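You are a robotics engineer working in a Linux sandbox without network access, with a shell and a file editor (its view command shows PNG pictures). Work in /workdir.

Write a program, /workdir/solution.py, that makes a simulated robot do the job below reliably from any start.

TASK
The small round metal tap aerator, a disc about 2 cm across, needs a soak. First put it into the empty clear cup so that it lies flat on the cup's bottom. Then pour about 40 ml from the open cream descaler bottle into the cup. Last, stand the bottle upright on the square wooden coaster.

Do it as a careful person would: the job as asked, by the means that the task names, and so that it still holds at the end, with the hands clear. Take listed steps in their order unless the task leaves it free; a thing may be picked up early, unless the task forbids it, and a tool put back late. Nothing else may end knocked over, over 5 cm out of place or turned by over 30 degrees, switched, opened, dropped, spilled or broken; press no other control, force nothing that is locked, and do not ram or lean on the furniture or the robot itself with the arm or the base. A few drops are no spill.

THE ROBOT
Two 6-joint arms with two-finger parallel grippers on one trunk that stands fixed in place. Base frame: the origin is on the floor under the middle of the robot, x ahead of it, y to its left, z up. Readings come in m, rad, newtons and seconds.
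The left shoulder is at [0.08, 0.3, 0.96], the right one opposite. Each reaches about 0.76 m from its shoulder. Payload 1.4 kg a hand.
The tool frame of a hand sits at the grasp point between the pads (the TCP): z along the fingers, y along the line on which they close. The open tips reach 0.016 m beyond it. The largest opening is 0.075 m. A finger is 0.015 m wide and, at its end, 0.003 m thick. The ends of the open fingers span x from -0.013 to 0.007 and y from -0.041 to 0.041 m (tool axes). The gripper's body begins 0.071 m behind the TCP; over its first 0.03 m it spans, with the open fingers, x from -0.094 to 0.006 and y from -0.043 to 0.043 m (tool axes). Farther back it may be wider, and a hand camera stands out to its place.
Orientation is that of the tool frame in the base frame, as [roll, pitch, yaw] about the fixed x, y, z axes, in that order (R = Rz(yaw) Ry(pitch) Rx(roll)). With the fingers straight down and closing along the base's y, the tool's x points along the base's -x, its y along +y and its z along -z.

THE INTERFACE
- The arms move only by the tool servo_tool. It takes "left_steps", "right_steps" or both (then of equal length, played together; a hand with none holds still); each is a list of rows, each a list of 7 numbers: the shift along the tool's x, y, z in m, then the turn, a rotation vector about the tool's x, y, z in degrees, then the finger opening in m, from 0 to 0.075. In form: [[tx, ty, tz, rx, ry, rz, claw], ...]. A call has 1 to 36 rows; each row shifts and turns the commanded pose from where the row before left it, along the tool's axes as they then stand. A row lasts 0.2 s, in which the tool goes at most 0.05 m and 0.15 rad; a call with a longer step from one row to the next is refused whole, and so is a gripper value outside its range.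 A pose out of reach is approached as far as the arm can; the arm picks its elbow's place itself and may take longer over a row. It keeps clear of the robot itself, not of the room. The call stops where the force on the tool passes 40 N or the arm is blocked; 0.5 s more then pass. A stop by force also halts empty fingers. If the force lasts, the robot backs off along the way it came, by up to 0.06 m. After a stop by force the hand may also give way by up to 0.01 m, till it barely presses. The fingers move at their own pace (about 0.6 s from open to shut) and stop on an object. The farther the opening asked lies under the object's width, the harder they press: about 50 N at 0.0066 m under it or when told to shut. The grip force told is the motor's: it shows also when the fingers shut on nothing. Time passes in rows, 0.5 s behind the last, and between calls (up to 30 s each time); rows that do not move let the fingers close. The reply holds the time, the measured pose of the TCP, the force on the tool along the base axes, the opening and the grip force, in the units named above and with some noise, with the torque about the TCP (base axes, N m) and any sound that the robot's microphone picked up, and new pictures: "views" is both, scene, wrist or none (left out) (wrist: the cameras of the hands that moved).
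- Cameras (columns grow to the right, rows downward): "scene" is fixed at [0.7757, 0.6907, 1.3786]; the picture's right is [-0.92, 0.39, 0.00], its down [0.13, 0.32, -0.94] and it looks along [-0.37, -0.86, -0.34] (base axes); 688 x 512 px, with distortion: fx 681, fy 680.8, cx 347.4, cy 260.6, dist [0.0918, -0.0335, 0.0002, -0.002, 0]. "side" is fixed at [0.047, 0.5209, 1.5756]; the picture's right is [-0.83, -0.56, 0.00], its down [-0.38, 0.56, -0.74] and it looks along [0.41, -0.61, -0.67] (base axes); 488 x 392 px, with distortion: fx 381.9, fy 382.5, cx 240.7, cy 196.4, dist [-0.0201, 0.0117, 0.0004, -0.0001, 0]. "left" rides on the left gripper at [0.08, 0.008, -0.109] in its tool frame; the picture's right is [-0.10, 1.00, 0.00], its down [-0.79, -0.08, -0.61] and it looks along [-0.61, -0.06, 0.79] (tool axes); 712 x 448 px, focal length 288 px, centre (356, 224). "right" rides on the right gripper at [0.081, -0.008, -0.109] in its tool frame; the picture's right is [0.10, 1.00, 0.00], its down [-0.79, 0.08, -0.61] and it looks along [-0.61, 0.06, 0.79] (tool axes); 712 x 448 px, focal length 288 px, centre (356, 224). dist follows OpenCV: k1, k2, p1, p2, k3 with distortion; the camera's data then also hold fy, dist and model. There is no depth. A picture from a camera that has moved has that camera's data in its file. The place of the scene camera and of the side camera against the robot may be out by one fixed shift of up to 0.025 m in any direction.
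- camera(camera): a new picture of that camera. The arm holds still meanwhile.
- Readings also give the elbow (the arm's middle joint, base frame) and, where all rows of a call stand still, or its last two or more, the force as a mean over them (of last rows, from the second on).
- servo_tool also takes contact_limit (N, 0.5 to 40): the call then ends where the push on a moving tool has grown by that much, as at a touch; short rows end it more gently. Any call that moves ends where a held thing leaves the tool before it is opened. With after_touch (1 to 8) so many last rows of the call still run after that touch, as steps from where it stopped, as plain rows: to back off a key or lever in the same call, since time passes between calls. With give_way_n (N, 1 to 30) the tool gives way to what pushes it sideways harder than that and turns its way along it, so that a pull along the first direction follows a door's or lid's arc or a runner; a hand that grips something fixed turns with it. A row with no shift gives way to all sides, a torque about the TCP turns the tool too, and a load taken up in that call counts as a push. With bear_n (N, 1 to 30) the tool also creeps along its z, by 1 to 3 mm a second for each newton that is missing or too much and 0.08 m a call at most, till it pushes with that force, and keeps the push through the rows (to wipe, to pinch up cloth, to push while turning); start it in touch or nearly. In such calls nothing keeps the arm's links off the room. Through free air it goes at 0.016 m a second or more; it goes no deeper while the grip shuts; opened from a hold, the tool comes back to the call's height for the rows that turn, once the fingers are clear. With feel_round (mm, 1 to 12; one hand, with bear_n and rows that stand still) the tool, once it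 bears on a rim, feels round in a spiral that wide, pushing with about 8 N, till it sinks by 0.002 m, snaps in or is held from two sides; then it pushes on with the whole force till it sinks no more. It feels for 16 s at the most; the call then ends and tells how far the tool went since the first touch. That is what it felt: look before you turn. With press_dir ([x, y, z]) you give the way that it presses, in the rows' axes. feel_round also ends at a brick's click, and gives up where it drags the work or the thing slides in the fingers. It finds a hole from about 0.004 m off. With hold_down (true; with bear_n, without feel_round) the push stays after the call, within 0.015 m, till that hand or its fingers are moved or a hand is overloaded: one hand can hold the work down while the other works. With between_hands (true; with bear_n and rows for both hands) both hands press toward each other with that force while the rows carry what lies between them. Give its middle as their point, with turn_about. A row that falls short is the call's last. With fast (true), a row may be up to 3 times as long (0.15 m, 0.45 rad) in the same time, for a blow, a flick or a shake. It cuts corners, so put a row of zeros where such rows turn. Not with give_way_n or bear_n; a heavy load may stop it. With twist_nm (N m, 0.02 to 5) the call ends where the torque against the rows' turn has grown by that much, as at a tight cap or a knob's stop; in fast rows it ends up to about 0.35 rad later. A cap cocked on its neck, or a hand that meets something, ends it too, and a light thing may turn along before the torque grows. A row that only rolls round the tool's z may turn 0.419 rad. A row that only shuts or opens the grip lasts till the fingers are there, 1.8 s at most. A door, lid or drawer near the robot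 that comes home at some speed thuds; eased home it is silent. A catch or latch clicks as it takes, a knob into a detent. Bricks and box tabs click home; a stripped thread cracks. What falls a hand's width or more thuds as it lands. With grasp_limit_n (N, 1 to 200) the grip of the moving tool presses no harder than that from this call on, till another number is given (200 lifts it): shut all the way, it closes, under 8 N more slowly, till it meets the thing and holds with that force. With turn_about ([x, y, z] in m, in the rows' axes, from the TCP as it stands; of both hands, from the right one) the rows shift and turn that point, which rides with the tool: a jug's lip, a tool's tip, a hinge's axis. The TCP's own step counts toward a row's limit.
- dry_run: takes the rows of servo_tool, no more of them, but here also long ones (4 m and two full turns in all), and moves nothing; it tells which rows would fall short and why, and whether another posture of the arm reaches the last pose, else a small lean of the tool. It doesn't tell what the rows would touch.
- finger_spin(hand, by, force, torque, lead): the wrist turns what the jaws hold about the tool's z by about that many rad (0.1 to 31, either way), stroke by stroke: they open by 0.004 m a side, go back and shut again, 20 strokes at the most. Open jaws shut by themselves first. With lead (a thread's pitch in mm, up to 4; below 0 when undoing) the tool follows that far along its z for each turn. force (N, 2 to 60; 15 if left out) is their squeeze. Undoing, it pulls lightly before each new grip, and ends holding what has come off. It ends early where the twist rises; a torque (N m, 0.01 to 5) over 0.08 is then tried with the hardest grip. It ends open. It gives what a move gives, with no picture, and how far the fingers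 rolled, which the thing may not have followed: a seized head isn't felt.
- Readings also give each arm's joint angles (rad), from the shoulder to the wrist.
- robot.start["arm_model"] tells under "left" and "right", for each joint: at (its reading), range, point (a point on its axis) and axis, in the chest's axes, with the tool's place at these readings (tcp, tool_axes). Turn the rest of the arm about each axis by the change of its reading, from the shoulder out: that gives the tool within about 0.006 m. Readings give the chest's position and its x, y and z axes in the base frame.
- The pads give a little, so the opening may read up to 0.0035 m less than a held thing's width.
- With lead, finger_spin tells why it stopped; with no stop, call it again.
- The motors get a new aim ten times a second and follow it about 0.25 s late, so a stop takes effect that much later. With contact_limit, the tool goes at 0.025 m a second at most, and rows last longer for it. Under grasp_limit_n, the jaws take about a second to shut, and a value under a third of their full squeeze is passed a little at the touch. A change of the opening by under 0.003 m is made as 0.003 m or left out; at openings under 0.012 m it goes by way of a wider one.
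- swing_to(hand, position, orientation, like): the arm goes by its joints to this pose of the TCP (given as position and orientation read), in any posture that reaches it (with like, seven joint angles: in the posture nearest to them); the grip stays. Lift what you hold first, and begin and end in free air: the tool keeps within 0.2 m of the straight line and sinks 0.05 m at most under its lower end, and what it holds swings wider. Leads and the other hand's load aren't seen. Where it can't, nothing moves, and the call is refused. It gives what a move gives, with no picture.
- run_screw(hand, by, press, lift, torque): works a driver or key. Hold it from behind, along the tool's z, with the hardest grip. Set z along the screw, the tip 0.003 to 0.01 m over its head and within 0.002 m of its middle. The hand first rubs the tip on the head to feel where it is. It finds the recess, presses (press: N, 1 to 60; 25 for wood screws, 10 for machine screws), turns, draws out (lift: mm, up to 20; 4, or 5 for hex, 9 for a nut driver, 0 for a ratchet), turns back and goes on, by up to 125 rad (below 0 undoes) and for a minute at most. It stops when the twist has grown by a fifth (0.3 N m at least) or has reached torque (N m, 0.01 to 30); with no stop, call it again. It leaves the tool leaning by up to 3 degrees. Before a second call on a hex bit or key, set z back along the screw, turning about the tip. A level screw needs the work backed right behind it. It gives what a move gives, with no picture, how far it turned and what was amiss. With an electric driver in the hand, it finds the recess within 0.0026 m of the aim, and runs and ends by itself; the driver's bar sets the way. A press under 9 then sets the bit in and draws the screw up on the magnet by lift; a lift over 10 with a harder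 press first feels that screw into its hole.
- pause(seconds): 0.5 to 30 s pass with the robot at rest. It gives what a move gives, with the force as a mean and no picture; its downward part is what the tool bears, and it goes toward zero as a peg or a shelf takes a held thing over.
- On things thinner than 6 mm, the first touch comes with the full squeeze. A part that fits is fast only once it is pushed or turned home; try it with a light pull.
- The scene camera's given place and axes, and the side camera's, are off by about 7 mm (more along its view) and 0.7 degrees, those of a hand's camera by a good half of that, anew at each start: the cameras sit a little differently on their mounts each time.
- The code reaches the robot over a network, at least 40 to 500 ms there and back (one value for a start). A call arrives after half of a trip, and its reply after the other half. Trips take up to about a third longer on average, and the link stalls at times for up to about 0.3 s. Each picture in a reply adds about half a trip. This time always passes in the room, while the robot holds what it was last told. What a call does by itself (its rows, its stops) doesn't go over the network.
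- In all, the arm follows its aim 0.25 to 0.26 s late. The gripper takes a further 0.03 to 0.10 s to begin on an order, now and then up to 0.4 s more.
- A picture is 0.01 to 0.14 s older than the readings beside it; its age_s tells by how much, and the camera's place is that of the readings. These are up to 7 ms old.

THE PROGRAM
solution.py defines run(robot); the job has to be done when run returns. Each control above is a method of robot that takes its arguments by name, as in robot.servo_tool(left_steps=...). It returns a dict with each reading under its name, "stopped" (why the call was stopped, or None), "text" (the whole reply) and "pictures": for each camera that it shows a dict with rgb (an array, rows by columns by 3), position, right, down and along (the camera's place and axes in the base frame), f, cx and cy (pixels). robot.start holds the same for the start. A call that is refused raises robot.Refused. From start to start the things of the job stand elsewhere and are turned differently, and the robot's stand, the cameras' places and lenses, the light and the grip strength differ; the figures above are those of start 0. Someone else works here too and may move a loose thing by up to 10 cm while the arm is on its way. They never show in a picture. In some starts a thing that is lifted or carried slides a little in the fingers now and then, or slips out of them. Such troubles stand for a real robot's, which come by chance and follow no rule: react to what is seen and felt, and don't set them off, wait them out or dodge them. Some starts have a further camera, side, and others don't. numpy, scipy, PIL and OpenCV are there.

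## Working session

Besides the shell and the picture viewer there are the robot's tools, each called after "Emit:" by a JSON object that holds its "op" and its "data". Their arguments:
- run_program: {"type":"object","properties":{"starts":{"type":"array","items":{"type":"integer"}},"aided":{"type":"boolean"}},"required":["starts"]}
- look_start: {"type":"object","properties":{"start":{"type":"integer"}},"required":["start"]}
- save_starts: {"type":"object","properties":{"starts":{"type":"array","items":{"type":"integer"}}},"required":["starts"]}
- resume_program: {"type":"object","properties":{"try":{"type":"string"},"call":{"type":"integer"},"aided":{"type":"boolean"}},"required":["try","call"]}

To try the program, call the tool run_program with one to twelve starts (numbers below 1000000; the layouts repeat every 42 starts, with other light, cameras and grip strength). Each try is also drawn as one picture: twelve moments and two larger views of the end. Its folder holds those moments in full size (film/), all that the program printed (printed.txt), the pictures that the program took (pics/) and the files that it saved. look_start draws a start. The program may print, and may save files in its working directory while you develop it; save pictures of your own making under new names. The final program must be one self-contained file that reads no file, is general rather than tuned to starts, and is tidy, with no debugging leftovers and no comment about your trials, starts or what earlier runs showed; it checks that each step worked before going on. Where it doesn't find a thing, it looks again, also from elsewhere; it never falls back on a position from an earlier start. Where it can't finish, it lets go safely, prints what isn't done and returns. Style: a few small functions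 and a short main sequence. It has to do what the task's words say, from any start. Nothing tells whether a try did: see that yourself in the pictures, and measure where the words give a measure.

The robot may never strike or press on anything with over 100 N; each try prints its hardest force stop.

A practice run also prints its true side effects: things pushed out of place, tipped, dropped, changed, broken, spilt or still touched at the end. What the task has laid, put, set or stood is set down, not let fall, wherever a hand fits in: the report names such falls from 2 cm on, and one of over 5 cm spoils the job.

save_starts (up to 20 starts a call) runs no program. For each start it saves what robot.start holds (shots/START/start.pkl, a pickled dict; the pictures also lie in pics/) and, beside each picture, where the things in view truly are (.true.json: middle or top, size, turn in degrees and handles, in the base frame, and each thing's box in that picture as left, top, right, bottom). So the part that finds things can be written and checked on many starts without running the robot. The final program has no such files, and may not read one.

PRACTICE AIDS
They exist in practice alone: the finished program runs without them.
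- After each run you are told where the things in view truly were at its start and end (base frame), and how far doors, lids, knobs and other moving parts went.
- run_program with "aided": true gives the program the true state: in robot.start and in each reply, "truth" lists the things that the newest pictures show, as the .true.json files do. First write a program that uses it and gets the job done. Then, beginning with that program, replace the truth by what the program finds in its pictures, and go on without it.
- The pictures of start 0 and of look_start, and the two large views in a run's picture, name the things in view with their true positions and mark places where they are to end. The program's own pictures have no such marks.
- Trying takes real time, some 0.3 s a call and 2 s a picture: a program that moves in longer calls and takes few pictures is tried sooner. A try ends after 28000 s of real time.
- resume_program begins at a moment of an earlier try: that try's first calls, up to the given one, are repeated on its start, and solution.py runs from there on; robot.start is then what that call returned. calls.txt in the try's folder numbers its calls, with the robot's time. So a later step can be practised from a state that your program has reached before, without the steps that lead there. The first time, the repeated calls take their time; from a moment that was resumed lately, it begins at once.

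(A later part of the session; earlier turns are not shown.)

Emit:
{"op": "run_program", "data": {"starts": [2,4,11,5,8,16], "aided": true}}

```text
start 2: the program ran to its end; ended at 198 s after 125 calls; force stops 0; side effects: dose cup was pushed out of place; picture: runs/014_start2/film.png
truly, at the start (base frame, m): tap aerator middle [0.484, 0.037, 0.906], turned 58.0 degrees; dosing cup middle [0.452, -0.062, 0.93], turned 83.0 degrees; descaler bottle middle [0.651, -0.279, 0.965], turned -108.0 degrees; split wooden coaster middle [0.481, -0.269, 0.906], turned -68.0 degrees; touch-up paint tray middle [0.48, 0.41, 0.91], turned -90.0 degrees; paint pad middle [0.48, 0.111, 0.927], turned -90.0 degrees; right tool drawer middle [0.586, -0.28, 0.761], slid to 0.0 (shut 0.0, open 0.336); left tool drawer middle [0.586, 0.38, 0.761], slid to 0.0 (shut 0.0, open 0.336); trimmer battery middle [0.53, 0.55, 0.932], turned -90.0 degrees; pressure sprayer middle [0.58, -0.51, 1.006], turned -90.0 degrees; glue gun middle [0.719, 0.3, 0.915], turned -90.0 degrees; sprayer vent key middle [0.626, -0.509, 1.056], slid to -0.0 (shut 0.0, open 0.003); sprayer pump handle middle [0.58, -0.509, 1.141], slid to -0.0 (shut 0.0, open 0.09); sprayer thumb trigger middle [0.58, -0.571, 1.105], slid to -0.0 (shut 0.0, open 0.003)
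truly, at the end (base frame, m): tap aerator middle [0.508, 0.046, 0.906], turned 75.0 degrees; dosing cup middle [0.472, 0.017, 0.93], turned 66.0 degrees; descaler bottle middle [0.651, -0.279, 0.965], turned -108.0 degrees; split wooden coaster middle [0.481, -0.269, 0.906], turned -68.0 degrees; paint pad middle [0.479, 0.114, 0.927], turned -91.0 degrees; touch-up paint tray middle [0.48, 0.41, 0.91], turned -90.0 degrees; sprayer pump handle middle [0.58, -0.509, 1.141], slid to -0.0 (shut 0.0, open 0.09); pressure sprayer middle [0.58, -0.51, 1.006], turned -90.0 degrees; glue gun switch middle [0.672, 0.312, 0.935], turned to -0.0 degrees (shut 0.0, open 40.0); sprayer vent key middle [0.626, -0.509, 1.056], slid to -0.0 (shut 0.0, open 0.003); sprayer thumb trigger middle [0.58, -0.571, 1.105], slid to -0.0 (shut 0.0, open 0.003); trimmer battery middle [0.53, 0.55, 0.932], turned -90.0 degrees; glue gun middle [0.719, 0.3, 0.915], turned -90.0 degrees
truly, parts that move: right tool drawer slides from 0 (shut) to 336 (open) mm: 0 at the start, 0 to 0 on the way, 0 at the end; left tool drawer slides from 0 (shut) to 336 (open) mm: 0 at the start, 0 to 0 on the way, 0 at the end; sprayer vent key slides from 0 (shut) to 3 (open) mm: -0 at the start, -0 to -0 on the way, -0 at the end; sprayer pump handle slides from 0 (shut) to 90 (open) mm: -0 at the start, -0 to -0 on the way, -0 at the end; sprayer thumb trigger slides from 0 (shut) to 3 (open) mm: -0 at the start, -0 to -0 on the way, -0 at the end; glue gun switch turns from 0 (shut) to 40 (open) degrees: -0 at the start, -0 to -0 on the way, -0 at the end; glue gun trigger slides from 0 (shut) to 14 (open) mm: -0 at the start, -0 to -0 on the way, -0 at the end; lantern switch turns from 0 (shut) to 40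 (open) degrees: 0 at the start, 0 to 0 on the way, 0 at the end
Starting over from here: the fingers missed the aerator
Starting over from here: the fingers missed the aerator
Starting over from here: there is no clear way to do it
Starting over from here: there is no clear way to do it
Starting over from here: there is no clear way to do it
Starting over from here: there is no clear way to do it
Not done: put aerator in cup, pour descaler, stand bottle on coaster

start 4: the program ran to its end; ended at 345 s after 274 calls; force stops 0; side effects: spilled 6 ml or g; something was spilt; picture: runs/014_start4/film.png
truly, at the start (base frame, m): tap aerator middle [0.66, 0.209, 0.906], turned 84.0 degrees; dosing cup middle [0.464, 0.113, 0.93], turned 163.0 degrees; descaler bottle middle [0.736, -0.042, 0.965], turned -152.0 degrees; split wooden coaster middle [0.475, -0.072, 0.906], turned 142.0 degrees; paint pad middle [0.48, 0.316, 0.927], turned -90.0 degrees; dish soap bottle flip lid middle [0.184, -0.532, 0.776], turned to -0.0 degrees (shut 0.0, open 150.0); soap bar middle [0.169, -0.536, 0.973], turned 179.0 degrees; pressure sprayer middle [0.58, -0.305, 1.006], turned -90.0 degrees; soap bar middle [0.166, -0.536, 1.0], turned -177.0 degrees; dish soap bottle flip lid middle [0.185, -0.586, 0.776], turned to -0.0 degrees (shut 0.0, open 150.0); soap bar middle [0.168, -0.606, 0.973], turned 177.0 degrees; dish soap bottle middle [0.184, -0.533, 0.666], turned 179.0 degrees; soap bar middle [0.167, -0.606, 1.0], turned 179.0 degrees; touch-up paint tray middle [0.48, 0.61, 0.91], turned -90.0 degrees; sprayer vent key middle [0.626, -0.304, 1.056], slid to -0.0 (shut 0.0, open 0.003); toothpaste tube middle [0.046, -0.527, 1.03],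 turned -179.0 degrees
truly, at the end (base frame, m): tap aerator middle [0.468, 0.114, 0.91], turned 60.0 degrees; dosing cup middle [0.464, 0.113, 0.93], turned 163.0 degrees; descaler bottle middle [0.473, -0.084, 0.977], turned 178.0 degrees; split wooden coaster middle [0.475, -0.072, 0.906], turned 142.0 degrees; sprayer pump handle middle [0.58, -0.304, 1.141], slid to -0.0 (shut 0.0, open 0.09); sprayer thumb trigger middle [0.58, -0.366, 1.105], slid to -0.0 (shut 0.0, open 0.003); paint pad middle [0.48, 0.316, 0.927], turned -90.0 degrees; pressure sprayer middle [0.58, -0.305, 1.006], turned -90.0 degrees; sprayer vent key middle [0.626, -0.304, 1.056], slid to -0.0 (shut 0.0, open 0.003); soap bar middle [0.166, -0.536, 1.0], turned -177.0 degrees; soap bar middle [0.169, -0.536, 0.973], turned 179.0 degrees; toothpaste tube middle [0.046, -0.527, 1.03], turned -179.0 degrees; soap bar middle [0.167, -0.606, 1.0], turned 179.0 degrees; soap bar middle [0.168, -0.606, 0.973], turned 177.0 degrees
truly, parts that move: dish soap bottle flip lid turns from 0 (shut) to 150 (open) degrees: -0 at the start, -0 to -0 on the way, -0 at the end; dish soap bottle flip lid turns from 0 (shut) to 150 (open) degrees: -0 at the start, -0 to -0 on the way, -0 at the end; sprayer vent key slides from 0 (shut) to 3 (open) mm: -0 at the start, -0 to -0 on the way, -0 at the end; sprayer pump handle slides from 0 (shut) to 90 (open) mm: -0 at the start, -0 to -0 on the way, -0 at the end; sprayer thumb trigger slides from 0 (shut) to 3 (open) mm: -0 at the start, -0 to -0 on the way, -0 at the end; glue gun switch turns from 0 (shut) to 40 (open) degrees: -0 at the start, -0 to -0 on the way, -0 at the end; glue gun trigger slides from 0 (shut) to 14 (open) mm: -0 at the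 start, -0 to -0 on the way, -0 at the end; lantern switch turns from 0 (shut) to 40 (open) degrees: 0 at the start, 0 to 0 on the way, 0 at the end
Starting over from here: the bottle is not where it was
Starting over from here: the bottle is not where it was
Starting over from here: the fingers missed the bottle

start 11: the program ran to its end; ended at 14 s after 12 calls; force stops 0; side effects: none; picture: runs/014_start11/film.png
truly, at the start (base frame, m): tap aerator middle [0.506, 0.165, 0.906], turned 114.0 degrees; dosing cup middle [0.452, -0.021, 0.93], turned -8.0 degrees; descaler bottle middle [0.614, -0.074, 0.965], turned 135.0 degrees; split wooden coaster middle [0.418, -0.132, 0.906], turned 122.0 degrees; paint pad middle [0.38, 0.258, 0.927], turned -90.0 degrees; touch-up paint tray middle [0.38, 0.51, 0.91], turned -90.0 degrees; pressure sprayer middle [0.48, -0.363, 1.006], turned -90.0 degrees; sprayer pump handle middle [0.48, -0.362, 1.141], slid to -0.0 (shut 0.0, open 0.09); soap bar middle [0.067, -0.706, 1.0], turned 179.0 degrees; sprayer vent key middle [0.526, -0.362, 1.056], slid to -0.0 (shut 0.0, open 0.003); glue gun middle [0.619, 0.4, 0.915], turned -90.0 degrees; dish soap bottle flip lid middle [0.084, -0.632, 0.776], turned to -0.0 degrees (shut 0.0, open 150.0); soap bar middle [0.069, -0.776, 1.0], turned -177.0 degrees; glue gun trigger middle [0.622, 0.417, 0.915], slid to -0.0 (shut 0.0, open 0.014); left tool drawer middle [0.486, 0.48, 0.761], slid to 0.0 (shut 0.0, open 0.336); trimmer battery middle [0.43, 0.65, 0.932], turned -90.0 degrees
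truly, at the end (base frame, m): tap aerator middle [0.506, 0.165, 0.906], turned 114.0 degrees; dosing cup middle [0.452, -0.021, 0.93], turned -8.0 degrees; descaler bottle middle [0.614, -0.074, 0.965], turned 135.0 degrees; split wooden coaster middle [0.418, -0.132, 0.906], turned 122.0 degrees; paint pad middle [0.38, 0.258, 0.927], turned -90.0 degrees; pressure sprayer middle [0.48, -0.363, 1.006], turned -90.0 degrees; soap bar middle [0.069, -0.636, 0.973], turned 179.0 degrees; sprayer pump handle middle [0.48, -0.362, 1.141], slid to -0.0 (shut 0.0, open 0.09); sprayer vent key middle [0.526, -0.362, 1.056], slid to -0.0 (shut 0.0, open 0.003); soap bar middle [0.067, -0.706, 1.0], turned 179.0 degrees; soap bar middle [0.068, -0.706, 0.973], turned 177.0 degrees; dish soap bottle flip lid middle [0.084, -0.632, 0.776], turned to -0.0 degrees (shut 0.0, open 150.0); touch-up paint tray middle [0.38, 0.51, 0.91], turned -90.0 degrees; soap bar middle [0.069, -0.776, 1.0], turned -177.0 degrees; soap bar middle [0.069, -0.776, 0.973], turned -178.0 degrees; dish soap bottle flip lid middle [0.085, -0.686, 0.776], turned to -0.0 degrees (shut 0.0, open 150.0)
truly, parts that move: sprayer pump handle slides from 0 (shut) to 90 (open) mm: -0 at the start, -0 to -0 on the way, -0 at the end; sprayer vent key slides from 0 (shut) to 3 (open) mm: -0 at the start, -0 to -0 on the way, -0 at the end; dish soap bottle flip lid turns from 0 (shut) to 150 (open) degrees: -0 at the start, -0 to -0 on the way, -0 at the end; glue gun trigger slides from 0 (shut) to 14 (open) mm: -0 at the start, -0 to -0 on the way, -0 at the end; left tool drawer slides from 0 (shut) to 336 (open) mm: 0 at the start, 0 to 0 on the way, 0 at the end; dish soap bottle flip lid turns from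 0 (shut) to 150 (open) degrees: -0 at the start, -0 to -0 on the way, -0 at the end; dish soap bottle flip lid turns from 0 (shut) to 150 (open) degrees: -0 at the start, -0 to -0 on the way, -0 at the end
Starting over from here: the right hand was held up: out of reach
Starting over from here: the right hand was held up: out of reach
Starting over from here: the right hand was held up: out of reach
Starting over from here: the right hand was held up: out of reach
Starting over from here: the right hand was held up: out of reach
Starting over from here: the right hand was held up: out of reach
Not done: put aerator in cup, pour descaler, stand bottle on coaster

start 5: the program ran to its end; ended at 193 s after 165 calls; force stops 0; side effects: none; picture: runs/014_start5/film.png
truly, at the start (base frame, m): tap aerator middle [0.591, 0.228, 0.906], turned -162.0 degrees; dosing cup middle [0.491, 0.092, 0.93], turned 99.0 degrees; descaler bottle middle [0.719, -0.106, 0.965], turned -155.0 degrees; split wooden coaster middle [0.599, -0.186, 0.906], turned -89.0 degrees; paint pad middle [0.53, 0.249, 0.927], turned -90.0 degrees; pressure sprayer middle [0.63, -0.372, 1.006], turned -90.0 degrees; touch-up paint tray middle [0.53, 0.56, 0.91], turned -90.0 degrees; right tool drawer middle [0.636, -0.13, 0.761], slid to 0.0 (shut 0.0, open 0.336); sprayer vent key middle [0.676, -0.371, 1.056], slid to -0.0 (shut 0.0, open 0.003); dish soap bottle flip lid middle [0.234, -0.582, 0.776], turned to -0.0 degrees (shut 0.0, open 150.0); sprayer thumb trigger middle [0.63, -0.433, 1.105], slid to -0.0 (shut 0.0, open 0.003); soap bar middle [0.219, -0.586, 0.973], turned 179.0 degrees; sprayer pump handle middle [0.63, -0.371, 1.141], slid to -0.0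 (shut 0.0, open 0.09); left tool drawer middle [0.636, 0.53, 0.761], slid to 0.0 (shut 0.0, open 0.336); soap bar middle [0.216, -0.586, 1.0], turned -177.0 degrees; glue gun switch middle [0.722, 0.462, 0.935], turned to -0.0 degrees (shut 0.0, open 40.0)
truly, at the end (base frame, m): tap aerator middle [0.492, 0.086, 0.91], turned 149.0 degrees; dosing cup middle [0.491, 0.092, 0.93], turned 98.0 degrees; descaler bottle middle [0.623, -0.176, 0.977], turned -151.0 degrees; split wooden coaster middle [0.599, -0.186, 0.906], turned -89.0 degrees; paint pad middle [0.528, 0.249, 0.927], turned -90.0 degrees; sprayer pump handle middle [0.63, -0.371, 1.141], slid to -0.0 (shut 0.0, open 0.09); sprayer thumb trigger middle [0.63, -0.433, 1.105], slid to -0.0 (shut 0.0, open 0.003); pressure sprayer middle [0.63, -0.372, 1.006], turned -90.0 degrees; sprayer vent key middle [0.676, -0.371, 1.056], slid to -0.0 (shut 0.0, open 0.003); soap bar middle [0.216, -0.586, 1.0], turned -177.0 degrees; soap bar middle [0.219, -0.586, 0.973], turned 179.0 degrees; toothpaste tube middle [0.096, -0.577, 1.03], turned -179.0 degrees
truly, parts that move: right tool drawer slides from 0 (shut) to 336 (open) mm: 0 at the start, 0 to 0 on the way, 0 at the end; sprayer vent key slides from 0 (shut) to 3 (open) mm: -0 at the start, -0 to -0 on the way, -0 at the end; dish soap bottle flip lid turns from 0 (shut) to 150 (open) degrees: -0 at the start, -0 to -0 on the way, -0 at the end; sprayer thumb trigger slides from 0 (shut) to 3 (open) mm: -0 at the start, -0 to -0 on the way, -0 at the end; sprayer pump handle slides from 0 (shut) to 90 (open) mm: -0 at the start, -0 to -0 on the way, -0 at the end; left tool drawer slides from 0 (shut) to 336 (open) mm: 0 at the start, 0 to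 0 on the way, 0 at the end; glue gun switch turns from 0 (shut) to 40 (open) degrees: -0 at the start, -0 to -0 on the way, -0 at the end; dish soap bottle flip lid turns from 0 (shut) to 150 (open) degrees: -0 at the start, -0 to -0 on the way, -0 at the end

start 8: the program ran to its end; ended at 203 s after 153 calls; force stops 0; side effects: none; picture: runs/014_start8/film.png
truly, at the start (base frame, m): tap aerator middle [0.483, 0.219, 0.906], turned -79.0 degrees; dosing cup middle [0.707, 0.155, 0.93], turned -4.0 degrees; descaler bottle middle [0.708, -0.057, 0.965], turned 55.0 degrees; split wooden coaster middle [0.532, -0.006, 0.906], turned 30.0 degrees; paint pad middle [0.53, 0.312, 0.927], turned -90.0 degrees; touch-up paint tray middle [0.53, 0.46, 0.91], turned -90.0 degrees; pressure sprayer middle [0.63, -0.309, 1.006], turned -90.0 degrees; right tool drawer middle [0.636, -0.23, 0.761], slid to 0.0 (shut 0.0, open 0.336); left tool drawer middle [0.636, 0.43, 0.761], slid to 0.0 (shut 0.0, open 0.336); sprayer vent key middle [0.676, -0.308, 1.056], slid to -0.0 (shut 0.0, open 0.003); sprayer thumb trigger middle [0.63, -0.37, 1.105], slid to -0.0 (shut 0.0, open 0.003); sprayer pump handle middle [0.63, -0.308, 1.141], slid to -0.0 (shut 0.0, open 0.09); trimmer battery middle [0.58, 0.6, 0.932], turned -90.0 degrees; glue gun middle [0.769, 0.35, 0.915], turned -90.0 degrees; glue gun trigger middle [0.772, 0.367, 0.915], slid to -0.0 (shut 0.0, open 0.014); soap bar middle [0.219, -0.686, 0.973], turned 179.0 degrees
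truly, at the end (base frame, m): tap aerator middle [0.701, 0.15, 0.914], turned -149.0 degrees; dosing cup middle [0.708, 0.155, 0.93], turned -4.0 degrees; descaler bottle middle [0.708, -0.057, 0.965], turned 55.0 degrees; split wooden coaster middle [0.532, -0.006, 0.906], turned 30.0 degrees; descaler cap middle [0.8, -0.03, 0.91], turned 0.0 degrees; sprayer vent key middle [0.676, -0.308, 1.056], slid to -0.0 (shut 0.0, open 0.003); pressure sprayer middle [0.63, -0.309, 1.006], turned -90.0 degrees; sprayer pump handle middle [0.63, -0.308, 1.141], slid to -0.0 (shut 0.0, open 0.09); pipe coupling middle [0.934, -0.174, 1.01], turned -90.0 degrees; rechargeable battery middle [0.9, 0.03, 0.925], turned 0.0 degrees; pipe elbow middle [0.942, -0.189, 1.09], turned -90.0 degrees; sprayer thumb trigger middle [0.63, -0.37, 1.105], slid to -0.0 (shut 0.0, open 0.003); rechargeable battery middle [0.9, 0.07, 0.925], turned 0.0 degrees; pipe nut middle [0.934, -0.174, 1.171], turned -90.0 degrees; lantern switch middle [0.887, 0.102, 0.928], turned to 0.0 degrees (shut 0.0, open 40.0); parts drawer b1 middle [0.966, -0.178, 1.014], slid to 0.0 (shut 0.0, open 0.105)
truly, parts that move: right tool drawer slides from 0 (shut) to 336 (open) mm: 0 at the start, 0 to 0 on the way, 0 at the end; left tool drawer slides from 0 (shut) to 336 (open) mm: 0 at the start, 0 to 0 on the way, 0 at the end; sprayer vent key slides from 0 (shut) to 3 (open) mm: -0 at the start, -0 to -0 on the way, -0 at the end; sprayer thumb trigger slides from 0 (shut) to 3 (open) mm: -0 at the start, -0 to -0 on the way, -0 at the end; sprayer pump handle slides from 0 (shut) to 90 (open) mm: -0 at the start, -0 to -0 on the way, -0 at the end; glue gun trigger slides from 0 (shut) to 14 (open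) mm: -0 at the start, -0 to -0 on the way, -0 at the end; glue gun switch turns from 0 (shut) to 40 (open) degrees: -0 at the start, -0 to -0 on the way, -0 at the end; lantern switch turns from 0 (shut) to 40 (open) degrees: 0 at the start, 0 to 0 on the way, 0 at the end
Starting over from here: the aerator is not seen to lie flat in the cup
Starting over from here: the bottle is not where it was
Starting over from here: the bottle is not where it was
Starting over from here: the bottle is not where it was
Starting over from here: the bottle is not where it was
Starting over from here: the bottle is not where it was
Not done: put aerator in cup, pour descaler, stand bottle on coaster

start 16: the program ran to its end; ended at 206 s after 157 calls; force stops 0; side effects: none; picture: runs/014_start16/film.png
truly, at the start (base frame, m): tap aerator middle [0.604, 0.119, 0.906], turned 90.0 degrees; dosing cup middle [0.698, 0.025, 0.93], turned -166.0 degrees; descaler bottle middle [0.644, -0.136, 0.965], turned 124.0 degrees; split wooden coaster middle [0.491, -0.204, 0.906], turned 98.0 degrees; touch-up paint tray middle [0.53, 0.46, 0.91], turned -90.0 degrees; paint pad middle [0.53, 0.135, 0.927], turned -90.0 degrees; right tool drawer middle [0.636, -0.23, 0.761], slid to 0.0 (shut 0.0, open 0.336); left tool drawer middle [0.636, 0.43, 0.761], slid to 0.0 (shut 0.0, open 0.336); pressure sprayer middle [0.63, -0.486, 1.006], turned -90.0 degrees; glue gun switch middle [0.722, 0.362, 0.935], turned to -0.0 degrees (shut 0.0, open 40.0); glue gun middle [0.769, 0.35, 0.915], turned -90.0 degrees; trimmer battery middle [0.58, 0.6, 0.932], turned -90.0 degrees; sprayer vent key middle [0.676, -0.485, 1.056], slid to -0.0 (shut 0.0, open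 0.003); glue gun trigger middle [0.772, 0.367, 0.915], slid to -0.0 (shut 0.0, open 0.014); sprayer pump handle middle [0.63, -0.485, 1.141], slid to -0.0 (shut 0.0, open 0.09); dish soap bottle flip lid middle [0.234, -0.682, 0.776], turned to -0.0 degrees (shut 0.0, open 150.0)
truly, at the end (base frame, m): tap aerator middle [0.686, 0.029, 0.914], turned 77.0 degrees; dosing cup middle [0.698, 0.025, 0.93], turned -166.0 degrees; descaler bottle middle [0.644, -0.136, 0.965], turned 124.0 degrees; split wooden coaster middle [0.491, -0.204, 0.906], turned 98.0 degrees; paint pad middle [0.528, 0.135, 0.927], turned -90.0 degrees; sprayer pump handle middle [0.63, -0.485, 1.141], slid to -0.0 (shut 0.0, open 0.09); touch-up paint tray middle [0.53, 0.46, 0.91], turned -90.0 degrees; pressure sprayer middle [0.63, -0.486, 1.006], turned -90.0 degrees; sprayer thumb trigger middle [0.63, -0.547, 1.105], slid to -0.0 (shut 0.0, open 0.003); sprayer vent key middle [0.676, -0.485, 1.056], slid to -0.0 (shut 0.0, open 0.003)
truly, parts that move: right tool drawer slides from 0 (shut) to 336 (open) mm: 0 at the start, 0 to 0 on the way, 0 at the end; left tool drawer slides from 0 (shut) to 336 (open) mm: 0 at the start, 0 to 0 on the way, 0 at the end; glue gun switch turns from 0 (shut) to 40 (open) degrees: -0 at the start, -0 to -0 on the way, -0 at the end; sprayer vent key slides from 0 (shut) to 3 (open) mm: -0 at the start, -0 to -0 on the way, -0 at the end; glue gun trigger slides from 0 (shut) to 14 (open) mm: -0 at the start, -0 to -0 on the way, -0 at the end; sprayer pump handle slides from 0 (shut) to 90 (open) mm: -0 at the start, -0 to -0 on the way, -0 at the end; dish soap bottle flip lid turns from 0 (shut) to 150 (open) degrees: -0 at the start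, -0 to -0 on the way, -0 at the end; sprayer thumb trigger slides from 0 (shut) to 3 (open) mm: -0 at the start, -0 to -0 on the way, -0 at the end
Starting over from here: the aerator is not seen to lie flat in the cup
Starting over from here: there is no clear way to do it
Starting over from here: there is no clear way to do it
Starting over from here: there is no clear way to do it
Starting over from here: there is no clear way to do it
Starting over from here: there is no clear way to do it
Not done: put aerator in cup, pour descaler, stand bottle on coaster
```

```bash
cd /workdir; ls; ls runs | tail -20; wc -l src/*; cat src/a_geo.py
```

```text
__pycache__
arm1.py
build.sh
core.py
ed.py
exp1.py
exp2.py
exp3.py
exp4.py
exp5.py
exp6.py
exp7.py
final.py
kin.py
lib.py
lib0.py
model.py
mont.py
pics
runs
shots
solution.py
src
start0
summ.py
t1.py
t10.py
t11.py
t12.py
t13.py
t14.py
t15.py
t16.py
t17.py
t18.py
t19.py
t2.py
t20.py
t21.py
t3.py
t4.py
t5.py
t6.py
t7.py
t8.py
t9.py
view
vis0.py
006_start0
007_start11
007_start20
008_start0
009_start0
010_start16
011_start0
012_start1
013_start1
013_start11
013_start13
013_start2
013_start3
013_start4
014_start11
014_start16
014_start2
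014_start4
014_start5
014_start8
  131 src/a_geo.py
  203 src/b_plan.py
  197 src/c_vis.py
   99 src/d_arm.py
    3 src/e_find.py
  285 src/f_job.py
   72 src/z_dbg.py
  990 total
"""Put the aerator into the cup, pour 40 ml of descaler over it and stand the bottle on the coaster."""
from collections import namedtuple
from itertools import product

import cv2
import numpy as np
from scipy import ndimage
from scipy.optimize import least_squares
from scipy.spatial.transform import Rotation

rad = np.radians
UP = np.array([0, 0, 1.0])
BENCH = 0.9
OPEN = 0.075
CUP_FLOOR = 0.004
DOSE = 40


class Setback(Exception):
    """A step did not work as planned."""


# ---------------------------------------------------------------- geometry

def turn(vector):
    vector = np.array(vector, float)
    return Rotation.from_rotvec(vector.reshape(-1, 3)).as_matrix().reshape(vector.shape[:-1] + (3, 3))


def about(axis, angle):
    return turn(np.asarray(angle)[..., None] * np.asarray(axis))


def rotation_vector(R):
    return Rotation.from_matrix(R).as_rotvec()


def pose(p, R):
    T = np.zeros(np.broadcast_shapes(np.shape(p)[:-1], R.shape[:-2]) + (4, 4))
    T[..., :3, :3], T[..., :3, 3], T[..., 3, 3] = R, p, 1
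    return T


def moved(T, shift):
    return pose(T[..., :3, 3] + shift, T[..., :3, :3])


def carried(T, points):
    return points @ np.swapaxes(T[..., :3, :3], -1, -2) + T[..., None, :3, 3]


def heading(yaw):
    return np.stack([np.cos(yaw), np.sin(yaw), 0 * yaw], -1)


def aim(yaw, tilt):
    """Tool axes with the fingers tilted from straight down toward the given heading."""
    return about(UP, yaw) @ about([0, 1, 0], np.pi - np.asarray(tilt))


def between(A, B, count):
    """Evenly spaced poses after A, up to B."""
    part = np.arange(1, count + 1)[:, None] / count
    swing = rotation_vector(A[:3, :3].T @ B[:3, :3])
    return pose(A[:3, 3] + part * (B - A)[:3, 3], A[:3, :3] @ turn(part * swing))


def shoulder(side):
    return np.array([0.06, 0.3 * side, 0.96])


def bearing(side, p):
    return np.arctan2(*(p - shoulder(side))[1::-1])


# ---------------------------------------------------------------- the arm's reach and bulk

UPPER_ARM, FOREARM = 0.264, 0.2522
JOINT_LOW = np.array([-2.5, -1.5, -1.0, -1.536, -1.536, -2.06])
JOINT_HIGH = np.array([2.5, 2.05, 3.05, 1.536, 1.536, 2.06])
# Balls (x, y, z, radius) in tool axes; a finger's y counts from its pad.
FINGER = np.array([[-3, 1, 8, 8], [-8, 2, -12, 11], [-6, 8, -38, 13], [-32, 6, -38, 14],
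                   [-70, 8, -58, 17], [-15, 12, -60, 17]]) / 1000
HAND = np.array([[80, 0, -109, 18], [45, 0, -120, 12], [-15, 25, -85, 24], [-15, -25, -85, 24],
                 [-73, 25, -85, 24], [-73, -25, -85, 24], [-44, 0, -130, 40], [-44, 0, -180, 45],
                 [-85, 0, -170, 40]]) / 1000


def posture(T, side):
    """Joint angles for tool poses, the span from shoulder to wrist, and points along the arm."""
    R = T[..., :3, :3]
    centre = T[..., :3, 3] - R @ [0.044, 0, 0.1663] - shoulder(side)
    yaw = np.arctan2(centre[..., 1], centre[..., 0])
    M = about(UP, -yaw) @ R
    pitch = np.arctan2(M[..., 0, 2], M[..., 2, 2]) % (2 * np.pi)
    out = np.hypot(centre[..., 0], centre[..., 1]) - 0.02 - 0.074 * np.sin(pitch)
    up = centre[..., 2] - 0.074 * np.cos(pitch)
    span = np.hypot(out, up)
    bend = np.arccos(np.clip((span ** 2 - UPPER_ARM ** 2 - FOREARM ** 2) / (2 * UPPER_ARM * FOREARM), -1, 1))
    lean = np.arctan2(out, up) - np.arctan2(FOREARM * np.sin(bend), UPPER_ARM + FOREARM * np.cos(bend))
    joints = np.stack([yaw, lean, bend + 0.24, pitch - lean - bend - 0.24, np.arcsin(M[..., 1, 2].clip(-1, 1)),
                       np.arctan2(M[..., 1, 0], M[..., 1, 1])], -1)
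    part = np.linspace(0, 1, 5)
    radial = 0.02 + np.multiply.outer(UPPER_ARM * np.sin(lean), 1 - part) + np.multiply.outer(out, part)
    height = np.multiply.outer(UPPER_ARM * np.cos(lean), 1 - part) + np.multiply.outer(up, part)
    return joints, span, shoulder(side) + radial[..., None] * heading(yaw)[..., None, :] + height[..., None] * UP


def bulk(T, side, opening, load=()):
    """Centres and radii of balls that stand for the hand (its camera first), its load and the forearm."""
    finger = FINGER + [0, opening / 2, 0, 0]
    balls = np.vstack([HAND, finger, finger * [1, -1, 1, 1], np.reshape(load, (-1, 4))])
    return np.concatenate([carried(T, balls[:, :3]), posture(T, side)[2]], -2), np.r_[balls[:, 3], [0.042] * 5]


def gap(centres, radii, posts):
    """The least room between balls and upright posts (x, y, radius, bottom, top); height counts double."""
    x, y, z = np.moveaxis(centres[..., None, :], -1, 0)
    aside = np.hypot(x - posts[:, 0], y - posts[:, 1]) - posts[:, 2] - radii[:, None]
    above = 2 * (np.maximum(z - posts[:, 4], posts[:, 3] - z) - radii[:, None])
    return np.maximum(aside, above).min((-1, -2))


def risk(T, side, posts, opening=OPEN, load=()):
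    """How near tool poses come to a collision or to the arm's limits: 0 is at ease, from 1 on it can't be done."""
    joints, span, _ = posture(T, side)
    centres, radii = bulk(T, side, opening, load)
    return np.max([1 - gap(centres, radii, posts) / 0.035,
                   1 - (centres[..., 0, 2] - BENCH - 0.014) / 0.02,
                   1 - np.minimum(joints - JOINT_LOW, JOINT_HIGH - joints).min(-1) / 0.15,
                   (span - 0.48) / 0.036, 0 * span], 0)
```

```bash
cd /workdir; cat src/b_plan.py
```

```text
# ---------------------------------------------------------------- planning

# The room that each thing takes, as posts (radius, bottom, top) over its foot.
ROOM = {'aerator': [(0.011, 0, 0.012)], 'cup': [(0.03, 0, 0.06)], 'bottle': [(0.03, 0, 0.105), (0.019, 0, 0.13)],
        'coaster': [(0.055, 0, 0.012)], 'cap': [(0.021, 0, 0.02)],
        'pad': [(0.033, 0, 0.012), (0.019, 0, 0.055)], 'pad end': [(0.033, 0, 0.012), (0.019, 0, 0.055)],
        'sprayer': [(0.062, 0, 0.17), (0.035, 0, 0.26), (0.11, 0.19, 0.21)]}
# Ways to hold a thing: tilts of the fingers, the TCP's height over the foot and its distance short of the axis.
Hold = namedtuple('Hold', 'tilts height short opening squeeze width')
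PINCH = Hold(np.arange(20, 56, 2.5), 0.019, 0.007, 0.045, 20, 0.0205)
OVER_CUP = Hold(np.arange(20, 73, 4), 0.066, 0.005, 0.03, 20, 0.0205)
NECK = Hold(np.arange(60, 97, 4), 0.122, 0.006, 0.065, 40, 0.037)
BODY = Hold(np.arange(62, 79, 4), np.array([0.06, 0.061, 0.067, 0.075, 0.084]), 0.002, OPEN, 40, 0.0585)
RELAY = {'aerator': PINCH, 'bottle': NECK}
YAWS = rad(np.arange(-60, 61, 7.5))
Plan = namedtuple('Plan', 'risk side take put')
Pour = namedtuple('Pour', 'risk yaw swing poses')


def obstacles(places, *without):
    trunk = [0, 0, 0.1, 0, 1.0]
    return np.array([trunk] + [[*p[:2], r, p[2] + low, p[2] + high] for name, p in places.items()
                               if name not in without for r, low, high in ROOM[name]])


def as_posts(centres, radii):
    z = centres[..., 2]
    return np.stack([centres[..., 0], centres[..., 1], radii + 0 * z, z - radii, z + radii], -1).reshape(-1, 5)


def backed_off(T, distance=0.07):
    return moved(T, -distance * T[..., :3, 2])


def load_balls(name, grip):
    radius, heights = {'aerator': (0.011, [0.006]), 'bottle': (0.03, [0.025, 0.06, 0.1])}[name]
    return [[*(grip @ [0, 0, z, 1])[:3], radius] for z in heights]


def target_in(cup, side):
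    """The point of the cup to aim at: its middle, or a little nearer where the arm is at full stretch."""
    distance = np.hypot(*(cup - shoulder(side))[:2])
    return cup - np.interp(distance, [0.67, 0.71], [0, 0.008]) * heading(bearing(side, cup))


def blindness(T, target, posts, parts=(0.15, 0.9)):
    """How near the posts come to (these parts of) the lines of sight from hands at T to the target; 1 is a touch."""
    eye, part = carried(T, HAND[:1, :3]), np.linspace(*parts, 8)
    return 1 - gap(eye + part[:, None] * (target - eye), 0.012 * part, posts) / 0.02


def holds(side, foot, hold, posts):
    """For each tilt, the best tool pose to hold a thing that stands at foot, and the risk of going there."""
    yaws = bearing(side, foot) + YAWS
    T = pose(foot + np.reshape(hold.height, (-1, 1, 1)) * UP - hold.short * heading(yaws),
             aim(yaws, rad(hold.tilts)[:, None]))
    way = np.stack([backed_off(T, distance) for distance in (0, 0.035, 0.07)])
    risks = np.maximum(risk(way, side, posts, hold.opening), 0.8 * blindness(way, foot + 0.008 * UP, posts))
    risks = risks.max(0) + 0.1 * YAWS ** 2
    return T[np.arange(len(T)), risks.argmin(1)], risks.min(1)


def pour_poses(cup, grip, yaw, swing, tips):
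    """Tool poses that tip the bottle, held at grip in tool axes, toward yaw + swing with its lip over the cup."""
    way = heading(yaw + swing)
    tipped = about(np.cross(UP, way), rad(tips))
    height = np.interp(tips, [0, 30, 55, 65, 75, 85], [0.17, 0.14, 0.106, 0.098, 0.092, 0.09])
    lip = cup + height[..., None] * UP - np.interp(tips, [0, 30, 55], [0.075, 0.045, 0.012])[..., None] * way
    foot = lip - (tipped @ (0.017 * way + 0.13 * UP)[..., None])[..., 0]
    return pose(foot, tipped @ about(UP, yaw)) @ np.linalg.inv(grip)


def grip_on(thing, T):
    """The pose of a round thing in the axes of the tool at T, spun so that its x points away from the hand."""
    grip = np.linalg.inv(T) @ thing
    return grip @ pose(0 * UP, about(UP, np.arctan2(grip[2, 1], grip[2, 0])))


def pours(places, side, grip):
    """Ways to tip the held bottle, best first; the more it tips forward, the farther the stream is from the fingers."""
    cup = target_in(places['cup'], side)
    yaw, swing = np.array(list(product(bearing(side, cup) + YAWS, rad([-70, -60, -50, 50, 60, 70])))).T
    T = pour_poses(cup, grip, yaw, swing, np.array([0, 30, 55, 75, 95.0])[:, None])
    risks = risk(T, side, obstacles(places, 'cup', 'bottle', 'aerator'), 0.06, load_balls('bottle', grip)).max(0)
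    risks += 0.4 * (abs(swing) - rad(50)) + 0.02 * abs(yaw - bearing(side, cup))
    return [Pour(risks[i], yaw[i], swing[i], T[2:, i]) for i in risks.argsort()]


def plan_carry(places, name, hold, goal, *without):
    """The best hand and poses to take a thing and stand it at goal."""
    plans = []
    for side in (1, -1):
        take, taking = holds(side, places[name], hold, obstacles(places, name))
        put, putting = holds(side, goal, hold, obstacles(places, name, *without))
        risks = np.maximum(taking, putting)
        best = (risks + 0.002 * hold.tilts).argmin()
        plans.append(Plan(risks[best], side, take[best], put[best]))
    return min(plans, key=lambda plan: plan.risk)


def plan_setting(places, side, name, grip, goal, *without):
    """The best pose to stand a held thing at goal."""
    T = pose(goal, about(UP, bearing(side, goal) + YAWS)) @ np.linalg.inv(grip)
    way = np.stack([T, moved(T, 0.03 * UP), backed_off(T)])
    risks = risk(way, side, obstacles(places, name, *without)).max(0) + 0.1 * YAWS ** 2
    return Plan(risks.min(), side, None, T[risks.argmin()])


def plan_insertion(places):
    """The best hand and poses to take the aerator and let it go, nearly level, in the cup."""
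    plans = []
    for side in (1, -1):
        take, taking = holds(side, places['aerator'], PINCH, obstacles(places, 'aerator'))
        put, putting = holds(side, target_in(places['cup'], side), OVER_CUP, obstacles(places, 'aerator', 'cup'))
        slant = ((PINCH.tilts[:, None] - OVER_CUP.tilts) / 22) ** 2
        risks = (taking[:, None] ** 3 + putting ** 3 + slant ** 1.5) ** (1 / 3)
        i, j = np.unravel_index((risks + 0.01 * abs(PINCH.tilts - 30)[:, None]).argmin(), risks.shape)
        plans.append(Plan(risks[i, j], side, take[i], put[j]))
    return min(plans, key=lambda plan: plan.risk)


def plan_pouring(places):
    """The best hand and pose to take the bottle for the pour, and if it can, to stand it on the coaster."""
    plans = []
    for side in (1, -1):
        take, taking = holds(side, places['bottle'], BODY, obstacles(places, 'bottle'))
        put, putting = holds(side, places['coaster'] + 0.012 * UP, BODY, obstacles(places, 'bottle', 'coaster'))
        for i in np.flatnonzero(taking < 1.2):
            pouring = pours(places, side, grip_on(pose(places['bottle'], np.eye(3)), take[i]))[0].risk
            total = (taking[i] ** 3 + pouring ** 3 + min(putting[i], 0.7) ** 3 + 0.05 * abs(i - 1.5) ** 2) ** (1 / 3)
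            plans.append(Plan(total, side, take[i], put[i]))
    return min(plans, key=lambda plan: plan.risk, default=Plan(3, 0, None, None))


def plan_standing(places, hold=BODY):
    return plan_carry(places, 'bottle', hold, places['coaster'] + 0.012 * UP, 'coaster')


def free_spots(places, name):
    """Places on the bare bench among the known things, well clear of each."""
    hull = cv2.convexHull(np.float32([p[:2] for p in places.values()]))
    spots = np.array([[x, y, BENCH] for x, y in product(np.arange(0.36, 0.8, 0.03), np.arange(-0.36, 0.36, 0.03))
                      if cv2.pointPolygonTest(hull, (x, y), True) > 0])
    return spots[gap(spots[:, None], np.array([ROOM[name][0][0]]), obstacles(places, name)) > 0.03]


def plan_relay(places, stages):
    """The aerator's or bottle's move to a free spot that most eases the stages, or None if none is worth it."""
    def trouble(layout):
        return sum(min(stage(layout).risk, 3) ** 3 for stage in stages)

    best, least = None, trouble(places) - 0.4
    for name in set(RELAY) & set(places):
        carries = [(plan_carry(places, name, RELAY[name], spot), spot) for spot in free_spots(places, name)[::2]]
        for plan, spot in carries:
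            cost = plan.risk ** 3 / 2 + np.linalg.norm(spot - places[name]) / 2
            if plan.risk < 1.05 and cost < least:
                cost += trouble({**places, name: spot})
                if cost < least:
                    best, least = (name, spot, plan), cost
    return best


def plan_watch(places, side, name, other, load=()):
    """A pose, clear of the other arm, from which this hand's camera sees a thing past its shut fingers and load."""
    tilt, lift, askance = (42, 0.07, 0.55) if load else (48, 0.03, 0.45)
    way, aside, distance = np.array(list(product(bearing(side, places[name]) + np.arange(-1.2, 1.3, 0.15),
                                                 [-askance, askance], [0.2, 0.24, 0.28, 0.33, 0.4]))).T
    eye = places[name] - distance[:, None] * heading(way) + (lift + 0.33 * distance[:, None]) * UP
    R = aim(way + aside, rad(tilt))
    T = pose(eye - R @ HAND[0, :3], R)
    things, middle = obstacles(places, name), places[name] + 0.4 * ROOM[name][0][2] * UP
    risks = np.max([risk(T, side, obstacles(places), 0, load), 1.5 - gap(*bulk(T, side, 0), other) / 0.06,
                    blindness(T, middle, np.vstack([other, things]), (0.2, 0.85)),
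                    0.55 * blindness(T, middle, things, (1.1, 1.4)).clip(max=1)], 0)
    risks = risks ** 2 + 2.5 * abs(distance - 0.2 - 0.04 * bool(load))
    return Plan(risks.min(), side, None, T[risks.argmin()])


def plan_watched_pour(places, side, grip):
    """The pour and the other hand's place to watch it from that go best together."""
    load = load_balls('bottle', grip)
    pairs = [(pour, plan_watch(places, -side, 'cup', as_posts(*bulk(pour.poses, side, 0.06, load))))
             for pour in pours(places, side, grip)[:50]]
    return min(pairs, key=lambda pair: pair[0].risk ** 2 + pair[0].risk / 3 + pair[1].risk)


def plan_way(start, goal, side, posts, opening, load):
    """Poses to pass from start to goal: each end is raised and drawn back as far as is best."""
    def detours(T):
        back = -heading(bearing(side, T[:3, 3]))
        return [moved(T, up * UP + far * back) for up, far in product([0, 0.04, 0.09, 0.15], [0, 0.06, 0.14])]

    def cost(A, B):
        risks = risk(between(A, B, 12), side, posts, opening, load)
        return (risks ** 4).mean() + risks.max() ** 4 + np.linalg.norm((B - A)[:3, 3])

    outs = [(cost(start, A), A) for A in detours(start)]
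    ins = [(cost(goal, B), B) for B in detours(goal)]
    _, A, B = min(((a + b + cost(A, B), A, B) for (a, A), (b, B) in product(outs, ins)), key=lambda way: way[0])
    return [A, B, goal]
```

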